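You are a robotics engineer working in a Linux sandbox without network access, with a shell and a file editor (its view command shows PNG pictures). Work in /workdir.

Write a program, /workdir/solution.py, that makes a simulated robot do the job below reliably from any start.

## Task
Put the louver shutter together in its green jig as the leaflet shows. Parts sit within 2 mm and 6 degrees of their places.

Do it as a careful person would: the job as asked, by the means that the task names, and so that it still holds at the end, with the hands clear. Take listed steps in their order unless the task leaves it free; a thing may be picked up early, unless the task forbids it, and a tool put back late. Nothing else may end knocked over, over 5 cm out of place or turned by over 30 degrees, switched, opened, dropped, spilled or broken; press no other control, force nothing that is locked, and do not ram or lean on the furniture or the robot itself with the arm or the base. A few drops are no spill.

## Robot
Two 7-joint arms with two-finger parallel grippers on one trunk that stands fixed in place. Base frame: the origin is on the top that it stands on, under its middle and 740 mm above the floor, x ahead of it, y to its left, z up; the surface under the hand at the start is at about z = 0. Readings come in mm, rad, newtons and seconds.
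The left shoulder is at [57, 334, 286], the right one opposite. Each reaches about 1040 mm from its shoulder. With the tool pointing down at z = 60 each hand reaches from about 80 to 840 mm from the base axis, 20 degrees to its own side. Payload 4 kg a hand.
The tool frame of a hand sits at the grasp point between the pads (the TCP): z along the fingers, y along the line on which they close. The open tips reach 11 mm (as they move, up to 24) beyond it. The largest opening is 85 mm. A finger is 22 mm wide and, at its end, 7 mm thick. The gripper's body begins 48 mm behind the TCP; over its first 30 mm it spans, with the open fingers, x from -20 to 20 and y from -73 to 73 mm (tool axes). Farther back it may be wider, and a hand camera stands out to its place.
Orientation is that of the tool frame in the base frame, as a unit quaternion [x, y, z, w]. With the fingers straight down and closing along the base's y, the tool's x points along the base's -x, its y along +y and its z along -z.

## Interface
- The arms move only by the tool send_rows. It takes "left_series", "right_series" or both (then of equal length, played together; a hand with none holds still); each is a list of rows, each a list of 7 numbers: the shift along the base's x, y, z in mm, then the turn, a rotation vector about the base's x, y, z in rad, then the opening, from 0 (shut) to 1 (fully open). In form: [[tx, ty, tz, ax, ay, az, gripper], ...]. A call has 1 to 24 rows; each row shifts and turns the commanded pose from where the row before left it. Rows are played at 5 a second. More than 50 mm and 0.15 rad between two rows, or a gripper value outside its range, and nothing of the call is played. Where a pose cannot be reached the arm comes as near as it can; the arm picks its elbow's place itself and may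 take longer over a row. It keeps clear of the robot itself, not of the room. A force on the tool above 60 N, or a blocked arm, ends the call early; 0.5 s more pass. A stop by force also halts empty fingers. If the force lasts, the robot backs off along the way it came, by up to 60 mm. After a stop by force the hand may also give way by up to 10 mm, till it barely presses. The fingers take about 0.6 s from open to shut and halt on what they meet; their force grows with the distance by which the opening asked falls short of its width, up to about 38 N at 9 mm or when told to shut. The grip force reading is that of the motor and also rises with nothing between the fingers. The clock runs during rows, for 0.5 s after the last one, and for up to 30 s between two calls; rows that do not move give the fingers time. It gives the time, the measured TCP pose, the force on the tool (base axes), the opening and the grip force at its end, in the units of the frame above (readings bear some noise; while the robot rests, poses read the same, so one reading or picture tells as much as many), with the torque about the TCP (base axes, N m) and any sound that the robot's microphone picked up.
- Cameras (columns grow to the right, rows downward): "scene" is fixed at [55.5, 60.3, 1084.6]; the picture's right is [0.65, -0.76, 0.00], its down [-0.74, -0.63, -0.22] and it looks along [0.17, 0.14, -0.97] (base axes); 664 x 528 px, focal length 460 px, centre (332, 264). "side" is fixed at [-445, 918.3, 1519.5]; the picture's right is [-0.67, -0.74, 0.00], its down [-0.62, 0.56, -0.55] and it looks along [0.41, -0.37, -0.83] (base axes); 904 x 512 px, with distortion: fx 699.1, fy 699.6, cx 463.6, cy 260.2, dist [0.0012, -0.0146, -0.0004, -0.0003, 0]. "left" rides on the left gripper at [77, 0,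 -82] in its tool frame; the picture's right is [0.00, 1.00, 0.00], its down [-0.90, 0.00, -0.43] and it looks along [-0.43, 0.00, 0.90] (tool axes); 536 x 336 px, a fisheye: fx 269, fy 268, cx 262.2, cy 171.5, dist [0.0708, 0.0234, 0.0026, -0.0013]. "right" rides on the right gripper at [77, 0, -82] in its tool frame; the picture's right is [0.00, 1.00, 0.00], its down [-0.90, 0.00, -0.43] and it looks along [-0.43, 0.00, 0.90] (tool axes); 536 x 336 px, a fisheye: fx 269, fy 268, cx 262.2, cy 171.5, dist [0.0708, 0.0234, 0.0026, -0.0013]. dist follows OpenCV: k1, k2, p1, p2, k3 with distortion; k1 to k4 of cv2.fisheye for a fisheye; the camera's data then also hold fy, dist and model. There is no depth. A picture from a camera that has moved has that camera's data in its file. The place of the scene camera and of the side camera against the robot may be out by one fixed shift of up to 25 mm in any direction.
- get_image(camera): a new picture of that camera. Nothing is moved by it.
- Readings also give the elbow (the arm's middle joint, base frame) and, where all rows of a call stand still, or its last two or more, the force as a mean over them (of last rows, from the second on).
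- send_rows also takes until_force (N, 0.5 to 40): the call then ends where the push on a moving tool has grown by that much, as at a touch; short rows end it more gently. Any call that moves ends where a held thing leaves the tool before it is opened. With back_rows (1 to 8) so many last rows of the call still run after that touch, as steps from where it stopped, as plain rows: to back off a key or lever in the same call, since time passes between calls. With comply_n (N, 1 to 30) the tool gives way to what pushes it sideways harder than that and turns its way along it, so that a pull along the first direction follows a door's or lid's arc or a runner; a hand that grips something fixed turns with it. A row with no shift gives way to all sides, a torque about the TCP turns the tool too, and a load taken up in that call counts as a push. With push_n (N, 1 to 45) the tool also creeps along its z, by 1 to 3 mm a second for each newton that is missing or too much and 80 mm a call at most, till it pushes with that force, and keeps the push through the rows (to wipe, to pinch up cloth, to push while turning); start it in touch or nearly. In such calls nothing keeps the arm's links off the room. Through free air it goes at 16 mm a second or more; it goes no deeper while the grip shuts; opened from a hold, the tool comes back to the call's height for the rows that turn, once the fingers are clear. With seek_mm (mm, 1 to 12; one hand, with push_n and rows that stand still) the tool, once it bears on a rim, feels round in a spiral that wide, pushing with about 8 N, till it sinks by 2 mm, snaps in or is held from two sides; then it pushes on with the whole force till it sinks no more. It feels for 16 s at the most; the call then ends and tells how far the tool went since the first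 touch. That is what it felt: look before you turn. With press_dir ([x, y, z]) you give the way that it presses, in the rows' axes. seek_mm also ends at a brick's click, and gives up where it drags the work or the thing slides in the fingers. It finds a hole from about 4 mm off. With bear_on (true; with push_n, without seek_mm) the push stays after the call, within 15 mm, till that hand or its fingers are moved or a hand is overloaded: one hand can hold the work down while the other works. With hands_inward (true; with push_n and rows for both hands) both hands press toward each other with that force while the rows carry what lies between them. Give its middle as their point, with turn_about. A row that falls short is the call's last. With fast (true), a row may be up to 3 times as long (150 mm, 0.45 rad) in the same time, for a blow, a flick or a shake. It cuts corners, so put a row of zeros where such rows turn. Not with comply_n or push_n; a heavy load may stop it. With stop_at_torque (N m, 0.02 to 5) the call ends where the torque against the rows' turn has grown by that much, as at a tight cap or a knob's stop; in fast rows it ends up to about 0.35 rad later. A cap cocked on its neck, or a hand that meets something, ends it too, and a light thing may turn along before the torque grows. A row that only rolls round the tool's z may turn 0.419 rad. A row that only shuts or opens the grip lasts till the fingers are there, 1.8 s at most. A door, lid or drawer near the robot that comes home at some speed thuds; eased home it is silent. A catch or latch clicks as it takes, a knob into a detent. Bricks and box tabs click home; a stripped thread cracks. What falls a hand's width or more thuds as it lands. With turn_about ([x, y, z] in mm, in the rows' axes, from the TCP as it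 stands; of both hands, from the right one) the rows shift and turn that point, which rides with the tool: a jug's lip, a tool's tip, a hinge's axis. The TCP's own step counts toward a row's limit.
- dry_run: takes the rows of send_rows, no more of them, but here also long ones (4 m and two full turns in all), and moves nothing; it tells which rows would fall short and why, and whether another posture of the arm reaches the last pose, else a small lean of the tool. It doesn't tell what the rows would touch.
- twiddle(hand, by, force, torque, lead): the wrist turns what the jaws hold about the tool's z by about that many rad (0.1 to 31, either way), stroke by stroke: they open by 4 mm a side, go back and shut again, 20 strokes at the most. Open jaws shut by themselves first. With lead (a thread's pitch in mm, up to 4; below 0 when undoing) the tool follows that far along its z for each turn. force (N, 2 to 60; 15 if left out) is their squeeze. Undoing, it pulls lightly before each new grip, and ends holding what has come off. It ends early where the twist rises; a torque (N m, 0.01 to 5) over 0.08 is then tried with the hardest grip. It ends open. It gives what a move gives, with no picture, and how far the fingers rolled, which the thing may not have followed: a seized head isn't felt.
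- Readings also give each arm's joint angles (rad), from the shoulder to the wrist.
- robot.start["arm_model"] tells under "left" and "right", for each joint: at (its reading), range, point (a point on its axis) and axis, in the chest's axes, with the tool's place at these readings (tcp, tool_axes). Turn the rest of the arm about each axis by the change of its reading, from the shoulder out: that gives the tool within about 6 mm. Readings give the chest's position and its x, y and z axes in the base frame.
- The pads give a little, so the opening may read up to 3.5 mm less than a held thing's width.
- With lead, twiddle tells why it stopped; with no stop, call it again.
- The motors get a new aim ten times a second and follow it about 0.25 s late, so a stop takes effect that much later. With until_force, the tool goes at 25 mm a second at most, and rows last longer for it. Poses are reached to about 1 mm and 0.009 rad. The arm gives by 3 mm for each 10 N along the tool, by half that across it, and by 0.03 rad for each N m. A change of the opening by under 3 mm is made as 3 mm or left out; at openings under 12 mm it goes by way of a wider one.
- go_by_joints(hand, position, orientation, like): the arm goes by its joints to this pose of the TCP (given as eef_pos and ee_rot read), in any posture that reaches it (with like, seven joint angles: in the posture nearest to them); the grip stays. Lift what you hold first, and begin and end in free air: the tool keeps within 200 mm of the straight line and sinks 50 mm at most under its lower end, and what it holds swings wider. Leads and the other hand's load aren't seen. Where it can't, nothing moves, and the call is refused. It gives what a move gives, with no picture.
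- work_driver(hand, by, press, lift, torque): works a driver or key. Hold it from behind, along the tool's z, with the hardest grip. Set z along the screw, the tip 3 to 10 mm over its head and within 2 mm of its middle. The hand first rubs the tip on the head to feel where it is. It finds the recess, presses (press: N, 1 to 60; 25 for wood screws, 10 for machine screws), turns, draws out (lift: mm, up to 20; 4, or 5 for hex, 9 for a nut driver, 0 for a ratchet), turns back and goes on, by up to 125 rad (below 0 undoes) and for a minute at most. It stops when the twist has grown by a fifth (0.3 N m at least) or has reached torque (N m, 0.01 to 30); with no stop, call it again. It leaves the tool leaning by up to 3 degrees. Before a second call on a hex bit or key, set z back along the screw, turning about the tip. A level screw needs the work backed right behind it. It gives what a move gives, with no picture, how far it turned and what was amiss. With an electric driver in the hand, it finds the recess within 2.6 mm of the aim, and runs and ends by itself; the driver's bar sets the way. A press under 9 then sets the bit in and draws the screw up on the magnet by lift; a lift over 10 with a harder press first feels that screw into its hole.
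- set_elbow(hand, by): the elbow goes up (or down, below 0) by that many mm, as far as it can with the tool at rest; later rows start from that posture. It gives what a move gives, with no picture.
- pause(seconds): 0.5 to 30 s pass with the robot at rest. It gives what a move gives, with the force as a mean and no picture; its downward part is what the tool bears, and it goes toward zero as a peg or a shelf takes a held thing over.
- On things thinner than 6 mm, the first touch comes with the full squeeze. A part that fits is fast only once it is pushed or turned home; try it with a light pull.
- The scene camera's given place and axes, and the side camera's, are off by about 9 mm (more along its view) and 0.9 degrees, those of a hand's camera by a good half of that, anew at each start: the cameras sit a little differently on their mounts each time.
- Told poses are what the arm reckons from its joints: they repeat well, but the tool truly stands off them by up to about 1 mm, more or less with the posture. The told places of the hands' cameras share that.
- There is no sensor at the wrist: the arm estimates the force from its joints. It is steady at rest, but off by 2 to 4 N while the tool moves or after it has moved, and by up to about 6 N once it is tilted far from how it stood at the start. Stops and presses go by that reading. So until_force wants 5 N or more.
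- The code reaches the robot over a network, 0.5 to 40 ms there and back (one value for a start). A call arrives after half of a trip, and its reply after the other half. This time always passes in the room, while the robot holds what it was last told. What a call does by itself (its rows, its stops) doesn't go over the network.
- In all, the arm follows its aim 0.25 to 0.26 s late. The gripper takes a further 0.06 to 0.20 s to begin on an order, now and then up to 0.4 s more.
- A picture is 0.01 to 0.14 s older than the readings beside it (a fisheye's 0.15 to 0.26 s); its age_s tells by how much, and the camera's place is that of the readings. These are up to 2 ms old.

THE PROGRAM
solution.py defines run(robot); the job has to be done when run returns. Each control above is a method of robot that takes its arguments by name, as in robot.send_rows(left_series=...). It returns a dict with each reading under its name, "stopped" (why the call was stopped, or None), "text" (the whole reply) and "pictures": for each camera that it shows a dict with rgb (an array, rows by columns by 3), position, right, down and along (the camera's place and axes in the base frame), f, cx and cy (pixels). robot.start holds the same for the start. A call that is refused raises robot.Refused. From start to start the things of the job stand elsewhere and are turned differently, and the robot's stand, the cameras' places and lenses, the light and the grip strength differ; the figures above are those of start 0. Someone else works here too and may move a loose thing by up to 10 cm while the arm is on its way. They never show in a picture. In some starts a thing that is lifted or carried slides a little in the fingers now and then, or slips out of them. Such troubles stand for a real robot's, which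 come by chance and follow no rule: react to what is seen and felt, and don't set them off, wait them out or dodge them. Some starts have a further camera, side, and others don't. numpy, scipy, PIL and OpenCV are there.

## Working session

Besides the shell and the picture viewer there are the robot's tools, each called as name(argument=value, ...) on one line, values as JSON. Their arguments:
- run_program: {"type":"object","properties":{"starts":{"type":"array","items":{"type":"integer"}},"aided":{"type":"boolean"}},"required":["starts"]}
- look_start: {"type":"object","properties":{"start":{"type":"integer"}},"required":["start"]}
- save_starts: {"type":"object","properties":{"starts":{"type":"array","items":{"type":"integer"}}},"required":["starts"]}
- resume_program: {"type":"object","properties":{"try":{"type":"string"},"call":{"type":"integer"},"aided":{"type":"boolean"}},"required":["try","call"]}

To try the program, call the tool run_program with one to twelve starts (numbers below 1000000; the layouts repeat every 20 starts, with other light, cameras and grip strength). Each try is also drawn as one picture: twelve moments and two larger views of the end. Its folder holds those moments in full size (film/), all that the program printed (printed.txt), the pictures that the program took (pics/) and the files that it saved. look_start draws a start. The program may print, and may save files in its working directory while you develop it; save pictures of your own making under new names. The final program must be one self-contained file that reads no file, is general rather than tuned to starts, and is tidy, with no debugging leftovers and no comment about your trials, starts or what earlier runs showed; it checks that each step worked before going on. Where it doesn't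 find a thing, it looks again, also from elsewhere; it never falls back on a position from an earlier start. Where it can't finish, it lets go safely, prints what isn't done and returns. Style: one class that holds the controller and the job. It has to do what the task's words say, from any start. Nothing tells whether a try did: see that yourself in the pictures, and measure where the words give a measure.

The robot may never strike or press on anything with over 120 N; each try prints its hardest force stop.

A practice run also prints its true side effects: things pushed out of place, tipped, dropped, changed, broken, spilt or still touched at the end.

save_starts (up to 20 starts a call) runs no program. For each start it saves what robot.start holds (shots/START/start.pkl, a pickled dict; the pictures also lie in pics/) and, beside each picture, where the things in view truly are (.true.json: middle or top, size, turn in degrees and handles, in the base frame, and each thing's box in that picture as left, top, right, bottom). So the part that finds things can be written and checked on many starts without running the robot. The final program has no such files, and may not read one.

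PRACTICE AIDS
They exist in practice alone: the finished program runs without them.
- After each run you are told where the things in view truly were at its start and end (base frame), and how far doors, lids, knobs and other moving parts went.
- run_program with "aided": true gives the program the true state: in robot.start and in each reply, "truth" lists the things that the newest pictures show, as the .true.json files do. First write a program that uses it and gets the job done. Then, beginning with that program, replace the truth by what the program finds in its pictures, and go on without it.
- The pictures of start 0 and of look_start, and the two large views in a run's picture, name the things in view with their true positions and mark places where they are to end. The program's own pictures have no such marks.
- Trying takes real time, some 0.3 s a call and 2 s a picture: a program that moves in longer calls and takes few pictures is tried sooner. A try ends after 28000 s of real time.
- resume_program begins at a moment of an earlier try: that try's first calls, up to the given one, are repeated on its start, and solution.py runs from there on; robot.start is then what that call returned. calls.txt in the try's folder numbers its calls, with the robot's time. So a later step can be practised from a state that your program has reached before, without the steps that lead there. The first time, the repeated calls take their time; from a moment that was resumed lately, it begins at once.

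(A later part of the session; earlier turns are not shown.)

View /tmp/a.png

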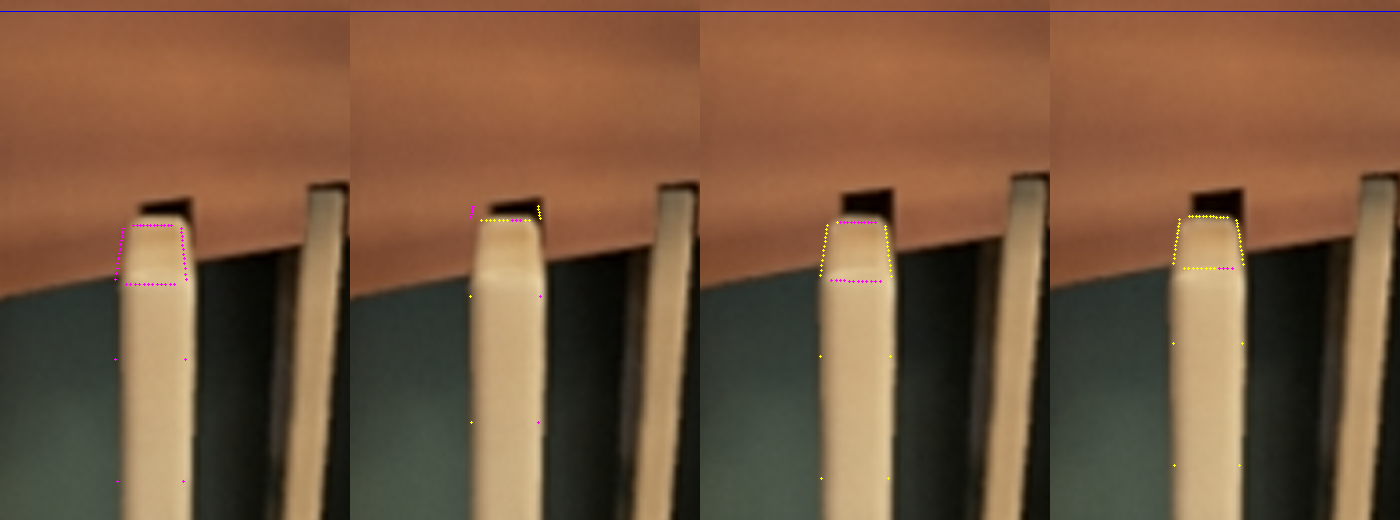

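```bash
cd /workdir; ls; wc -l src/*.py; cat src/a_geometry.py
```

```text
base0.py
build.py
c1.py
drop.sh
ed.py
exp
fing.py
hist.py
jig.pkl
jig2.pkl
joints.py
lg.sh
lib.py
m1.py
m2.py
m3.py
m4.py
m5.py
meas.py
mont.py
one.py
pics
rp.py
rq.py
runs
sf.py
shots
solution.py
src
start0
stats.py
t1.py
t2.py
t3.py
t4.py
t5.py
t6.py
t7.py
track.py
v
vis0.py
world.py
  376 src/a_geometry.py
  190 src/b_vision.py
  270 src/c_detect.py
  241 src/d_parts.py
   68 src/dev.py
  785 src/e_class.py
    4 src/z_run.py
 1934 total
"""Assemble the louver shutter in its jig.

The hand cameras are calibrated on the jig, every part is located by fitting its
edges to the pictures, and each is measured again in the hand before it is seated.
Lengths are in mm and angles in degrees unless a name says otherwise; a pose is a
4 x 4 matrix.
"""
import functools
import heapq
import itertools
from collections import Counter
from types import SimpleNamespace as Record

import cv2
import numpy as np
from numpy.linalg import inv as inverse
from scipy.linalg import block_diag
from scipy.ndimage import gaussian_filter1d, label, maximum_filter
from scipy.spatial import ConvexHull, Delaunay
from scipy.spatial.distance import cdist
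from scipy.spatial.transform import Rotation

X, Y, Z = np.eye(3)
UPRIGHT = np.eye(4)


# ---------------------------------------------------------------- poses and solids

def shift(x=0.0, y=0.0, z=0.0):
    pose = np.eye(4)
    pose[:3, 3] = x, y, z
    return pose


def spin(axis, degrees):
    pose = np.eye(4)
    pose[:3, :3] = Rotation.from_rotvec(np.radians(degrees) * axis).as_matrix()
    return pose


def transform(pose, points):
    return points @ pose[:3, :3].T + pose[:3, 3]


def moved(pose, step, turn=None):
    """The pose shifted, and turned about its own origin, along the base axes."""
    out = pose.copy()
    out[:3, 3] += step
    if turn is not None:
        out[:3, :3] = Rotation.from_rotvec(turn).as_matrix() @ pose[:3, :3]
    return out


def offset(start, end):
    """Shift (mm) and rotation vector (rad) along the base axes from one pose to another."""
    turn = Rotation.from_matrix(end[:3, :3] @ start[:3, :3].T).as_rotvec()
    return np.r_[end[:3, 3] - start[:3, 3], turn]


def gap(start, end):
    """Distance and angle between two poses."""
    step = offset(start, end)
    return np.linalg.norm(step[:3]), np.degrees(np.linalg.norm(step[3:]))


def wrap(degrees):
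    return (degrees + 180.0) % 360.0 - 180.0


def unit(vectors):
    return vectors / (np.linalg.norm(vectors, axis=-1, keepdims=True) + 1e-12)


def blend(start, end, yaw=0.0, stride=35.0):
    """Poses from start (left out) to end, turning by about `yaw` round the vertical."""
    rest = offset(moved(start, 0, np.radians(yaw) * Z), end)
    tilt = spin(Z, -yaw)[:3, :3] @ rest[3:]
    angle = abs(np.radians(yaw)) + np.linalg.norm(tilt)
    count = int(np.ceil(max(np.linalg.norm(rest[:3]) / stride, angle / 0.13, 1)))
    shares = np.arange(1, count + 1)[:, None] / count
    turns = Rotation.from_rotvec(shares * np.radians(yaw) * Z) * Rotation.from_rotvec(shares * tilt)
    poses = np.tile(start, (count, 1, 1))
    poses[:, :3, :3] = turns.as_matrix() @ start[:3, :3]
    poses[:, :3, 3] += shares * rest[:3]
    return list(poses)


def heading(start, end):
    """The shorter turn round the vertical from one pose to another."""
    turn = Rotation.from_matrix(end[:3, :3] @ start[:3, :3].T).as_quat()
    return wrap(2 * np.degrees(np.arctan2(turn[2], turn[3])))


def upright(tool, share=1.0):
    """The tool turned by that share of the way toward pointing straight down."""
    return moved(tool, 0, share * Rotation.align_vectors([-Z], [tool[:3, 2]])[0].as_rotvec())


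def box(x0, x1, y0, y1, z0, z1):
    return np.sort([[x0, y0, z0], [x1, y1, z1]], axis=0).astype(float)


def block(length, width, z0, z1):
    return box(-length / 2, length / 2, -width / 2, width / 2, z0, z1)


def solids(bodies):
    """Axes, centres and half sizes of all boxes of (pose, boxes) pairs."""
    axes, centres, halves = [np.zeros((0, 3, 3))], [np.zeros((0, 3))], [np.zeros((0, 3))]
    for pose, boxes in bodies:
        axes.append(np.tile(pose[:3, :3], (len(boxes), 1, 1)))
        centres.append(transform(pose, boxes.mean(1)))
        halves.append((boxes[:, 1] - boxes[:, 0]) / 2)
    return np.concatenate(axes), np.concatenate(centres), np.concatenate(halves)


def distances(points, scene):
    """Signed distance of each point from each box, as boxes by points."""
    axes, centres, halves = scene
    over = np.abs((points[None] - centres[:, None]) @ axes) - halves[:, None]
    return np.linalg.norm(np.maximum(over, 0), axis=2) + np.minimum(over.max(2), 0)


def clearance(points, scene, enough=30.0):
    """Least distance of the points from the boxes, counted up to `enough`."""
    axes, centres, halves = scene
    extent = (np.abs(axes) @ halves[..., None])[..., 0] + enough
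    near = ((centres - extent < points.max(0)) & (centres + extent > points.min(0))).all(1)
    return distances(points, (axes[near], centres[near], halves[near])).min(initial=enough)


def swept(points, step):
    """The points at a dozen stages of a straight shift."""
    return (points + np.linspace(0, 1, 12)[:, None, None] * step).reshape(-1, 3)


def entries(eye, points, scene, grow):
    """At what share of the way from the eye to each point each box (grown by so much) is entered."""
    axes, centres, halves = scene
    origin = (eye - centres)[:, None] @ axes
    rays = (points - eye)[None] @ axes + 1e-9
    size = halves[:, None] + grow
    first, second = (-size - origin) / rays, (size - origin) / rays
    enter, leave = np.minimum(first, second).max(2), np.maximum(first, second).min(2)
    return np.where((enter < leave) & (enter > 0), enter, np.inf)


def hidden(eye, points, scene, grow=-0.4):
    """Which points a box hides from the eye."""
    return (entries(eye, points, scene, grow) < 1).any(0)


def skin(boxes, spacing):
    """Points spread over the surfaces of the boxes."""
    points = []
    for low, high in boxes:
        ticks = [np.linspace(a, b, int(np.ceil((b - a) / spacing)) + 1) for a, b in zip(low, high)]
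        grid = np.stack(np.meshgrid(*ticks), -1).reshape(-1, 3)
        points.append(grid[(np.isclose(grid, low) | np.isclose(grid, high)).any(1)])
    return np.concatenate(points)


# ---------------------------------------------------------------- shapes
# An edge sample is a row: point, tangent, the normals of both faces, their widths.

def line(start, end, normals=(Z, Z), widths=(99, 99), spacing=3.0):
    start, end = np.array(start, float), np.array(end, float)
    count = max(2, round(np.linalg.norm(end - start) / spacing))
    points = start + np.outer((np.arange(count) + 0.5) / count, end - start)
    return np.c_[points, np.tile(np.r_[unit(end - start), *normals, widths], (count, 1))]


def ring(x, y, z, radius, normal=Z, count=14):
    angles = np.linspace(0, 2 * np.pi, count, endpoint=False)
    spokes = np.c_[np.cos(angles), np.sin(angles), 0 * angles]
    return np.c_[[x, y, z] + radius * spokes, np.cross(Z, spokes),
                 np.tile(np.r_[normal, normal, 99, 99], (len(angles), 1))]


def box_edges(boxes, count=None):
    """Samples of the edges that the union of the boxes shows; `count` on each, if given."""
    samples = []
    for low, high in boxes:
        middle, half = (low + high) / 2, (high - low) / 2
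        for (i, j, k), a, b in itertools.product([(0, 1, 2), (1, 2, 0), (2, 0, 1)], (-1, 1), (-1, 1)):
            along, one, other = np.eye(3)[i], a * np.eye(3)[j], b * np.eye(3)[k]
            centre, reach = middle + one * half + other * half, along * (half[i] - 0.8)
            spacing = 2 * (half[i] - 0.8) / count if count else 3.0 if half[i] < 25 else 6.0
            samples.append(line(centre - reach, centre + reach, (one, other), (2 * half[k], 2 * half[j]), spacing))
    samples = np.concatenate(samples)
    scene = solids([(np.eye(4), np.array(boxes))])
    filled = sum(distances(samples[:, :3] + 0.2 * (a * samples[:, 6:9] + b * samples[:, 9:12]),
                           scene).min(0) < 0 for a in (-1, 1) for b in (-1, 1))
    return samples[filled % 2 == 1]


def shape(boxes, edges=None, marks=()):
    edges = box_edges(boxes) if edges is None else edges
    return Record(boxes=np.array(boxes), edges=np.concatenate([edges, *marks]))


JIG_HEIGHT, JIG_PAD = 12.0, 4.0
FRAME_HEIGHT = 28.0
PEG_X, PEG_Y = 78.0, 130.0
PEG_LENGTH, PEG_RADIUS = 38.0, 4.85
SLOT_PITCH, SLOT_SLANT = 29.0, 40.0
SLAT = block(136.8, 5.85, -13, 13)
RACK_PITCH = 28.0
LEAFLET_SLANT = 30.0


def holes(x, low, high, radius):
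    return [ring(end, 0, z, radius, normal) for end in (-x, x) for z, normal in ((low, -Z), (high, Z))]


def stile_shape(side):
    """A stile whose slots open toward side * y; the one with side = 1 bears the hinges."""
    boxes = [block(300, 34, -14, 0), block(219, 34, 0, 14)]
    edges = box_edges(boxes)
    in_mouth = np.abs((edges[:, 0] - 10 + SLOT_PITCH / 2) % SLOT_PITCH - SLOT_PITCH / 2) < 5.2
    edges = edges[~(in_mouth & (edges[:, 1] * side > 16.9) & (edges[:, 2] > 13.9))]
    marks = holes(PEG_Y, -14, 0, 4.9)
    slope, face, back = np.tan(np.radians(SLOT_SLANT)), 17 * side, 9 * side
    for mouth in 10 + SLOT_PITCH * np.arange(-3, 4):
        marks.append(line((mouth - 3.5, back, 14), (mouth + 3.5, back, 14), spacing=2.5))
        for x in (mouth - 4.25, mouth + 4.25):
            marks.append(line((x, back + side, 14), (x, face - side, 14), spacing=2.0))
            marks.append(line((x - 2 * slope, face, 12), (x - 18 * slope, face, -4),
                              (side * Y, side * Y), spacing=5.0))
    if side > 0:
        hinges = [box(65 * end, 105 * end, -22.5, -17, 6.5, 12.5) for end in (-1, 1)]
        barrels = box_edges(hinges)
        marks.append(barrels[barrels[:, 1] < -18])
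        boxes = boxes + hinges
    return shape(boxes, edges, marks)


def jig_shape():
    """The origin is on the plate's top; the hinge side lies toward -x."""
    boxes = [block(238, 344.3, -JIG_HEIGHT, 0), block(122.2, 201, 0, JIG_PAD - 1.6)]
    for a, b in itertools.product((-1, 1), repeat=2):
        boxes += [box(96 * a, 111 * a, 116 * b, 150.3 * b, 0, 9.6),
                  box(65.4 * a, 94.8 * a, 151.3 * b, 164.6 * b, 0, 9.6)]
    return shape(boxes, marks=[ring(0, 161.4 * end, 0, 4) for end in (-1, 1)])


def leaflet_shape():
    """The board runs up z from its lower edge; the stand and the space behind count as solid."""
    corners = [(0, -210, 300), (0, -210, 0), (0, 210, 0), (0, 210, 300)]
    edges = [line(a, b, (-X, -X), spacing=10) for a, b in zip(corners, corners[1:])]
    return shape([box(0, 170, -210, 210, 0, 300)], np.concatenate(edges))


SHAPES = {
    "jig": jig_shape(),
    "jig plate": shape(jig_shape().boxes[:2]),
    "leaflet": leaflet_shape(),
    "wall": shape([box(190, 400, -1200, 1200, 0, 1200)]),
    "rack": shape([block(50, 215, 0, 9)] + [block(50, 20, 9, 18) + (0, RACK_PITCH * k, 0) for k in np.arange(-3.5, 4)]),
    "full rack": shape([block(50, 215, 0, 18)] + [SLAT + (0, RACK_PITCH * k, 22) for k in range(-3, 4)]),
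    "peg block": shape([block(34, 160, 0, 20)], marks=[ring(0, y, 20, 5) for y in (-54, -18, 18, 54)]),
    "hinge stile": stile_shape(1),
    "plain stile": stile_shape(-1),
    "rail": shape([block(190, 40, 0, 14), block(121, 40, -14, 0)], marks=holes(PEG_X, 0, 14, 5.3)),
    "cover": shape([block(300, 34, -4.5, 4.5)], marks=holes(PEG_Y, -4.5, 4.5, 5.3)),
    "slat": shape([SLAT], box_edges([SLAT], 12)),
    "peg": shape([block(9, 9, -PEG_LENGTH / 2, PEG_LENGTH / 2)]),
}


def long_axis(kind):
    """From a part's middle to one of its ends."""
    half = SHAPES[kind].boxes[0, 1]
    return half * (half == half.max())


def peg_outline(eye):
    """Edge samples of a chamfered peg's silhouette as seen from the eye (peg frame)."""
    half = PEG_LENGTH / 2
    rims = np.concatenate([ring(0, 0, end * z, radius, count=28)[:, :3] for end in (-1, 1)
                           for z, radius in ((half, PEG_RADIUS - 1.3), (half - 1.3, PEG_RADIUS))])
    sight = unit(eye)
    rims = transform(spin(Z, np.degrees(np.arctan2(sight[1], sight[0])) + 90), rims)
    across = unit(np.cross(sight, Z + 1e-3 * X))
    rays = rims - eye
    flat = rays @ np.c_[across, np.cross(sight, across)] / (rays @ sight)[:, None]
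    hull = rims[ConvexHull(flat).vertices]
    sides = np.roll(hull, -1, 0) - hull
    counts = np.maximum(np.linalg.norm(sides, axis=1).round().astype(int), 1)
    shares = np.concatenate([(np.arange(count) + 0.5) / count for count in counts])
    hull, sides = np.repeat(hull, counts, 0), np.repeat(sides, counts, 0)
    return np.c_[hull + shares[:, None] * sides, unit(sides), np.tile(np.r_[sight, sight, 99, 99], (len(hull), 1))]


def thing(kind, pose):
    return Record(key=object(), kind=kind, pose=pose, evidence=0.0, stray=False, grip=None, width=None)


def bodies(things):
    return [(item.pose, SHAPES[item.kind].boxes) for item in things]


# ---------------------------------------------------------------- the robot's own shape

HANDS = ("left", "right")
SIDE = {"left": 1, "right": -1}
FULL_OPENING = 85.0
DOWN = spin(Y, 180)
CAMERA = shift(77, 0, -82)
CAMERA_SLANT = 25.5
BOXES_BEHIND_CAMERA = 5
ROLL_LIMIT = 160.0
AIM_STEP = np.repeat([0.9, np.radians(0.5)], 3)
TABLE = np.array([box(-400, 1200, -1200, 1200, -100, 0)])
UPPER_ARM, FOREARM, WRIST_TO_TCP = 420.8, 314.3, 310.0
TRUNK = np.array([box(-55, 55, -55, 55, 0, 70), box(-110, 80, -40, 40, 70, 120),
                  box(-70, 30, -28, 28, 120, 1000),
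                  box(5, 112, 278, 382, 0, 500), box(5, 112, -382, -278, 0, 500)])


def other(hand):
    return HANDS[hand == "left"]


def shoulder(hand):
    return np.array([60.0, 330.0 * SIDE[hand], 286.0])


def fingertip(opening):
    """How far the fingertips reach beyond the TCP."""
    return np.sqrt(57 ** 2 - (opening / 2 - 5.5) ** 2) - 32.6


def gripper_boxes(opening):
    """Fingers (the first four boxes), links, body, camera and wrist in the tool frame."""
    half, tip, spread = opening / 2, fingertip(opening), opening / FULL_OPENING
    fingers, links = [], []
    for side in (-1, 1):
        fingers += [box(-11, 11, side * half, side * (half + 7), tip - 38, tip),
                    box(-10, 10, side * (half + 7), side * (half + 13), tip - 38, tip - 5.5)]
        inner = np.linspace((half + 8, tip - 43), (13, -85), 5)
        outer = np.linspace((half + 25, tip - 50), (57 + 9 * spread, -63 - 24 * spread), 6)
        links += [box(-width, width, side * (y - 7), side * (y + 7), z - 7, z + 7)
                  for width, chain in ((19.5, inner), (13, outer)) for y, z in chain]
        links.append(box(-13, 13, side * (half + 7), side * (half + 24), tip - 54, tip - 40))
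    body = [block(40, 50, -70, -48), block(40, 84, -105, -70), block(76, 76, -145, -103),
            box(-57, -33, -17, 17, -120, -84), box(35, 98, -15, 15, -122, -84),
            box(30, 82, -50, 50, -172, -138), block(80, 80, -350, -145)]
    return np.array(fingers + links + body)


def limb(start, end, radius):
    """A (pose, boxes) pair round a straight arm link."""
    pose = shift(*start)
    pose[:3, :3] = Rotation.align_vectors([unit(end - start)], [Z])[0].as_matrix()
    return pose, np.array([block(2 * radius, 2 * radius, -radius, np.linalg.norm(end - start) + radius)])


def posture(hand, tools):
    """The arm with its elbow up at each tool pose: strain (above 1 beyond its limits), wrist roll, elbow height."""
    tools = np.reshape(tools, (-1, 4, 4))
    reach = tools[:, :3, 3] - WRIST_TO_TCP * tools[:, :3, 2] - shoulder(hand)
    span, line_up, outward = np.linalg.norm(reach, axis=1), unit(reach), unit(reach * [1, 1, 0])
    along = np.clip((span ** 2 + UPPER_ARM ** 2 - FOREARM ** 2) / (2 * span), 0, UPPER_ARM)[:, None]
    elbow = along * line_up + np.sqrt(UPPER_ARM ** 2 - along ** 2) * unit(Z - line_up[:, 2:] * line_up)
    forearm = unit(reach - elbow)
    x, y, z = np.einsum("ni,nij->jn", forearm, tools[:, :3, :3])
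    tilt, bend, roll = np.degrees([np.arctan2((elbow * outward).sum(1), elbow[:, 2]), np.arccos(z), np.arctan2(-y, x)])
    twist = (np.cross(tools[:, :3, 2], forearm) * np.cross(Z, outward)).sum(1)
    strain = np.max([(330 - span) / 72, (span - 620) / 100, (24 - tilt) / 15,
                     (bend - 90) / 22, (38 - bend) / 20, 0.7 + 2 * twist], axis=0, initial=0)
    return Record(strain=strain, roll=roll, elbow=elbow[:, 2] + shoulder(hand)[2])


import warnings; warnings.simplefilter('ignore')  #dbg
def pv(p): return '(%.1f %.1f %.1f | %.1f %.1f %.1f)' % (*p[:3, 3], *Rotation.from_matrix(p[:3, :3]).as_euler('xyz', degrees=True))  #dbg
```

```bash
cd /workdir; cat src/b_vision.py
```

```text
# ---------------------------------------------------------------- measuring in pictures

def make_view(picture, mount, screens):
    """A hand camera's picture; `screens` are the robot's own bodies in front of it."""
    told = shift(*picture["position"])
    axes = np.c_[picture["right"], picture["down"], picture["along"]]
    told[:3, :3] = Rotation.from_matrix(axes).as_matrix()
    view = Record(rgb=picture["rgb"].astype(np.float32), told=told, mount=mount,
                  drift=Record(pose=np.eye(4)), masks={}, screens=screens, dist=list(picture["dist"]),
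                  focal=np.array([picture["f"], picture["fy"]]),
                  centre=np.array([picture["cx"], picture["cy"]]))
    mask_screens(view)
    return view


def camera(view):
    return view.told @ view.mount.pose @ view.drift.pose


def fisheye(view, angles):
    return angles * np.polyval(view.dist[::-1] + [1], angles ** 2)


def project(view, points):
    local = transform(inverse(camera(view)), points)
    radius = np.hypot(local[..., 0], local[..., 1]) + 1e-9
    angles = np.minimum(np.arctan2(radius, local[..., 2]), 1.5)
    return local[..., :2] * (fisheye(view, angles) / radius)[..., None] * view.focal + view.centre


def sight_ends(view, step):
    """For a grid of every so many pixels, the points where their lines of sight meet the table."""
    height, width = view.rgb.shape[:2]
    pixels = np.stack(np.meshgrid(np.arange(0, width, step), np.arange(0, height, step)), -1)
    flat = (pixels + (step - 1) / 2 - view.centre) / view.focal
    table = np.linspace(0, 1.5, 60)
    angles = np.interp(np.linalg.norm(flat, axis=2, keepdims=True), fisheye(view, table), table)
    rays = np.dstack([unit(flat) * np.sin(angles), np.cos(angles)]) @ camera(view)[:3, :3].T
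    eye = camera(view)[:3, 3]
    return eye + rays * (eye[2] / np.maximum(-rays[..., 2:], 0.2))


def mask_screens(view):
    """Note in the view which pixels show the room, and not one of its screens."""
    ends = sight_ends(view, 4)
    view.blockers = solids(view.screens)
    covered = hidden(camera(view)[:3, 3], ends.reshape(-1, 3), view.blockers, grow=2.0).reshape(ends.shape[:2])
    view.clear = cv2.resize((~covered).astype(np.float32), view.rgb.shape[1::-1])
    view.clear[:3] = view.clear[-3:] = view.clear[:, :3] = view.clear[:, -3:] = 0


def sample(image, pixels):
    """Values of the image at a grid of pixels; zero outside."""
    return cv2.remap(image, pixels.astype(np.float32), None, cv2.INTER_LINEAR)


def visible_edges(view, item, scene):
    """Edge samples of the thing that the view shows apart from their neighbours."""
    eye = camera(view)[:3, 3]
    own_eye = transform(inverse(item.pose), eye)
    edges = peg_outline(own_eye) if item.kind == "peg" else SHAPES[item.kind].edges
    sight = own_eye - edges[:, :3]
    distance = np.linalg.norm(sight, axis=1, keepdims=True)
    facing = (edges[:, 6:12].reshape(-1, 2, 3) @ sight[..., None])[..., 0] / distance
    breadth = facing * edges[:, 12:14] * view.focal[0] / distance
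    blurred_crease = (facing.min(1) > 0) & (breadth.min(1) < 3)
    points = transform(item.pose, edges[:, :3])
    pixels = project(view, points)
    usable = (facing.max(1) > 0.12) & ~blurred_crease
    usable &= ((pixels > 3) & (pixels < np.array(view.clear.shape[::-1]) - 4)).all(1)
    usable[usable] = ~hidden(eye, points[usable], scene)
    doubtful = usable & (sample(view.clear, pixels[None])[0] < 0.99)
    usable[doubtful] = ~hidden(eye, points[doubtful], view.blockers, grow=1.0)
    return edges[usable]


def top_face(item):
    """The one of the thing's own axes that points up most."""
    up = item.pose[2, :3]
    return np.sign(up) * (np.arange(3) == np.abs(up).argmax())


def tinted_face(item, edges):
    """A peg is darker or redder than all around it, a slat's top paler: that face's middle, edges and tints."""
    if item.kind == "peg":
        return item.pose[:3, 3], np.full(len(edges), True), np.array([[-0.18, -0.18, -0.18], [1.5, -1.5, 0]])
    normal = top_face(item)
    bounding = (edges[:, 6:12].reshape(-1, 2, 3) @ normal).max(1) > 0.9
    return transform(item.pose, normal * SLAT[1]), bounding, np.array([[1, 1, -0.8]])


def match_edges(view, item, scene, reach):
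    """For each visible edge sample, the picture's edge within `reach` pixels across it."""
    edges = visible_edges(view, item, scene)
    if len(edges) < 3:
        return None
    points = transform(item.pose, edges[:, :3])
    pixels = project(view, points)
    along = unit(project(view, points + 0.1 * edges[:, 3:6] @ item.pose[:3, :3].T) - pixels)
    across = along[:, ::-1] * [-1, 1]
    steps = np.arange(-reach - 3, reach + 3.01, 0.5)
    lines = pixels[:, None] + across[:, None] * steps[:, None]
    lines = np.clip([lines + side * along[:, None] for side in (-1.5, -0.5, 0.5, 1.5)],
                    0, np.array(view.rgb.shape[1::-1]) - 1)
    profiles = np.mean([sample(view.rgb, grid) for grid in lines], axis=0)
    gain = np.clip(140 / (profiles.mean((1, 2), keepdims=True) + 25), 0.9, 2.2)
    slopes = 2 * gain * gaussian_filter1d(profiles, 1.8, axis=1, order=1)
    light = slopes.mean(2)
    strength = np.sqrt(light ** 2 + 4 * ((slopes - light[..., None]) ** 2).sum(2))
    if item.kind in ("peg", "slat"):
        middle, bounding, tints = tinted_face(item, edges)
        inward = ((project(view, middle) - pixels) * across).sum(1, keepdims=True)
        strength[bounding] = (slopes * np.sign(inward)[..., None] @ tints.T).max(2, initial=0)[bounding]
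    peaks = (strength == maximum_filter(strength, (1, 3))) & (np.abs(steps) <= reach)
    best = (peaks * strength ** 0.5 * np.exp(-(steps / reach) ** 2)).argmax(1).clip(1, len(steps) - 2)
    rows = np.arange(len(edges))
    before, peak, after = (strength[rows, best + k] for k in (-1, 0, 1))
    bend = np.minimum(before - 2 * peak + after, -1e-6)
    error = steps[best] + np.clip(0.25 * (before - after) / bend, -0.5, 0.5)
    weights = np.where(peaks[rows, best] & (peak > 4), np.minimum(peak / 10, 1), 0)
    if item.kind == "peg":  # Blur makes so thin a thing look thinner or thicker all round.
        side = np.sign(inward[:, 0])
        error -= side * np.clip(weights @ (side * error) / (weights.sum() + 1), -0.6, 0.6)
    return Record(view=view, item=item, points=edges[:, :3], across=across, error=error,
                  pixels=pixels + error[:, None] * across, weights=weights)


def match_all(views, items, others, reach):
    matches = []
    for item in items:
        screens = {other.key: other for other in items + others if other is not item or item.kind != "peg"}
        scene = solids(bodies(screens.values()))
        matches += [match_edges(view, item, scene, reach) for view in views]
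    return [match for match in matches if match]


def unknown(owner, shifts, turns, axes=np.eye(3)):
    """A pose to be fitted, with its spread (mm and degrees) along the given axes."""
    both = np.kron(np.eye(2), axes)
    spread = np.r_[np.ones(3) * shifts, np.radians(np.ones(3) * turns)]
    return Record(owner=owner, prior=owner.pose, precision=both @ np.diag(spread ** -2) @ both.T)


def sensitivity(match, unknowns):
    """Errors of the matched samples in pixels, and their change with each unknown."""
    view, item = match.view, match.item
    points = transform(item.pose, match.points)
    probes = project(view, points + 0.01 * np.vstack([np.zeros(3), np.eye(3)])[:, None])
    errors = ((probes - match.pixels) * match.across).sum(2)
    slope = (errors[1:] - errors[0]).T / 0.01
    pose = camera(view)
    by_item = np.c_[slope, np.cross(points - item.pose[:3, 3], slope)]
    by_camera = -np.c_[slope @ pose[:3, :3], np.cross(points - pose[:3, 3], slope) @ pose[:3, :3]]
    columns = [by_item * (u.owner is item) + by_camera * (u.owner is view.mount or u.owner is view.drift)
               for u in unknowns]
    return errors[0], np.hstack(columns)


def fit(views, items, others, unknowns, reaches):
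    """Adjust the unknown poses till the edges of the items lie on those of the pictures."""
    for reach in reaches:
        matches = match_all(views, items, others, reach)
        for _ in range(3):
            normal = block_diag(*[u.precision for u in unknowns])
            pull = np.concatenate([u.precision @ offset(u.owner.pose, u.prior) for u in unknowns])
            for match in matches:
                errors, change = sensitivity(match, unknowns)
                weighted = change.T * match.weights / (1 + (4 * errors / reach) ** 2)
                normal += weighted @ change
                pull -= weighted @ errors
            for u, step in zip(unknowns, np.linalg.solve(normal, pull).reshape(-1, 6)):
                u.owner.pose = moved(u.owner.pose, step[:3], step[3:])


def evidence(views, item, others):
    """The share of the thing's visible edges that the pictures confirm."""
    votes = [m.weights * np.exp(-(m.error / 1.2) ** 2) for m in match_all(views, [item], others, 2)]
    return sum(vote.sum() for vote in votes) / (sum(len(vote) for vote in votes) + 5)


def best_fit(view, spread, others, guesses, reaches):
    """Fit the owner of the unknown from each guessed pose and keep the best confirmed result."""
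    item, results = spread.owner, []
    for item.pose in guesses:
        fit([view], [item], others, [spread], reaches)
        change = offset(spread.prior, item.pose)
        results.append((evidence([view], item, others) - 0.05 * np.sqrt(change @ spread.precision @ change), item.pose))
    item.pose = max(results, key=lambda result: result[0])[1]
```

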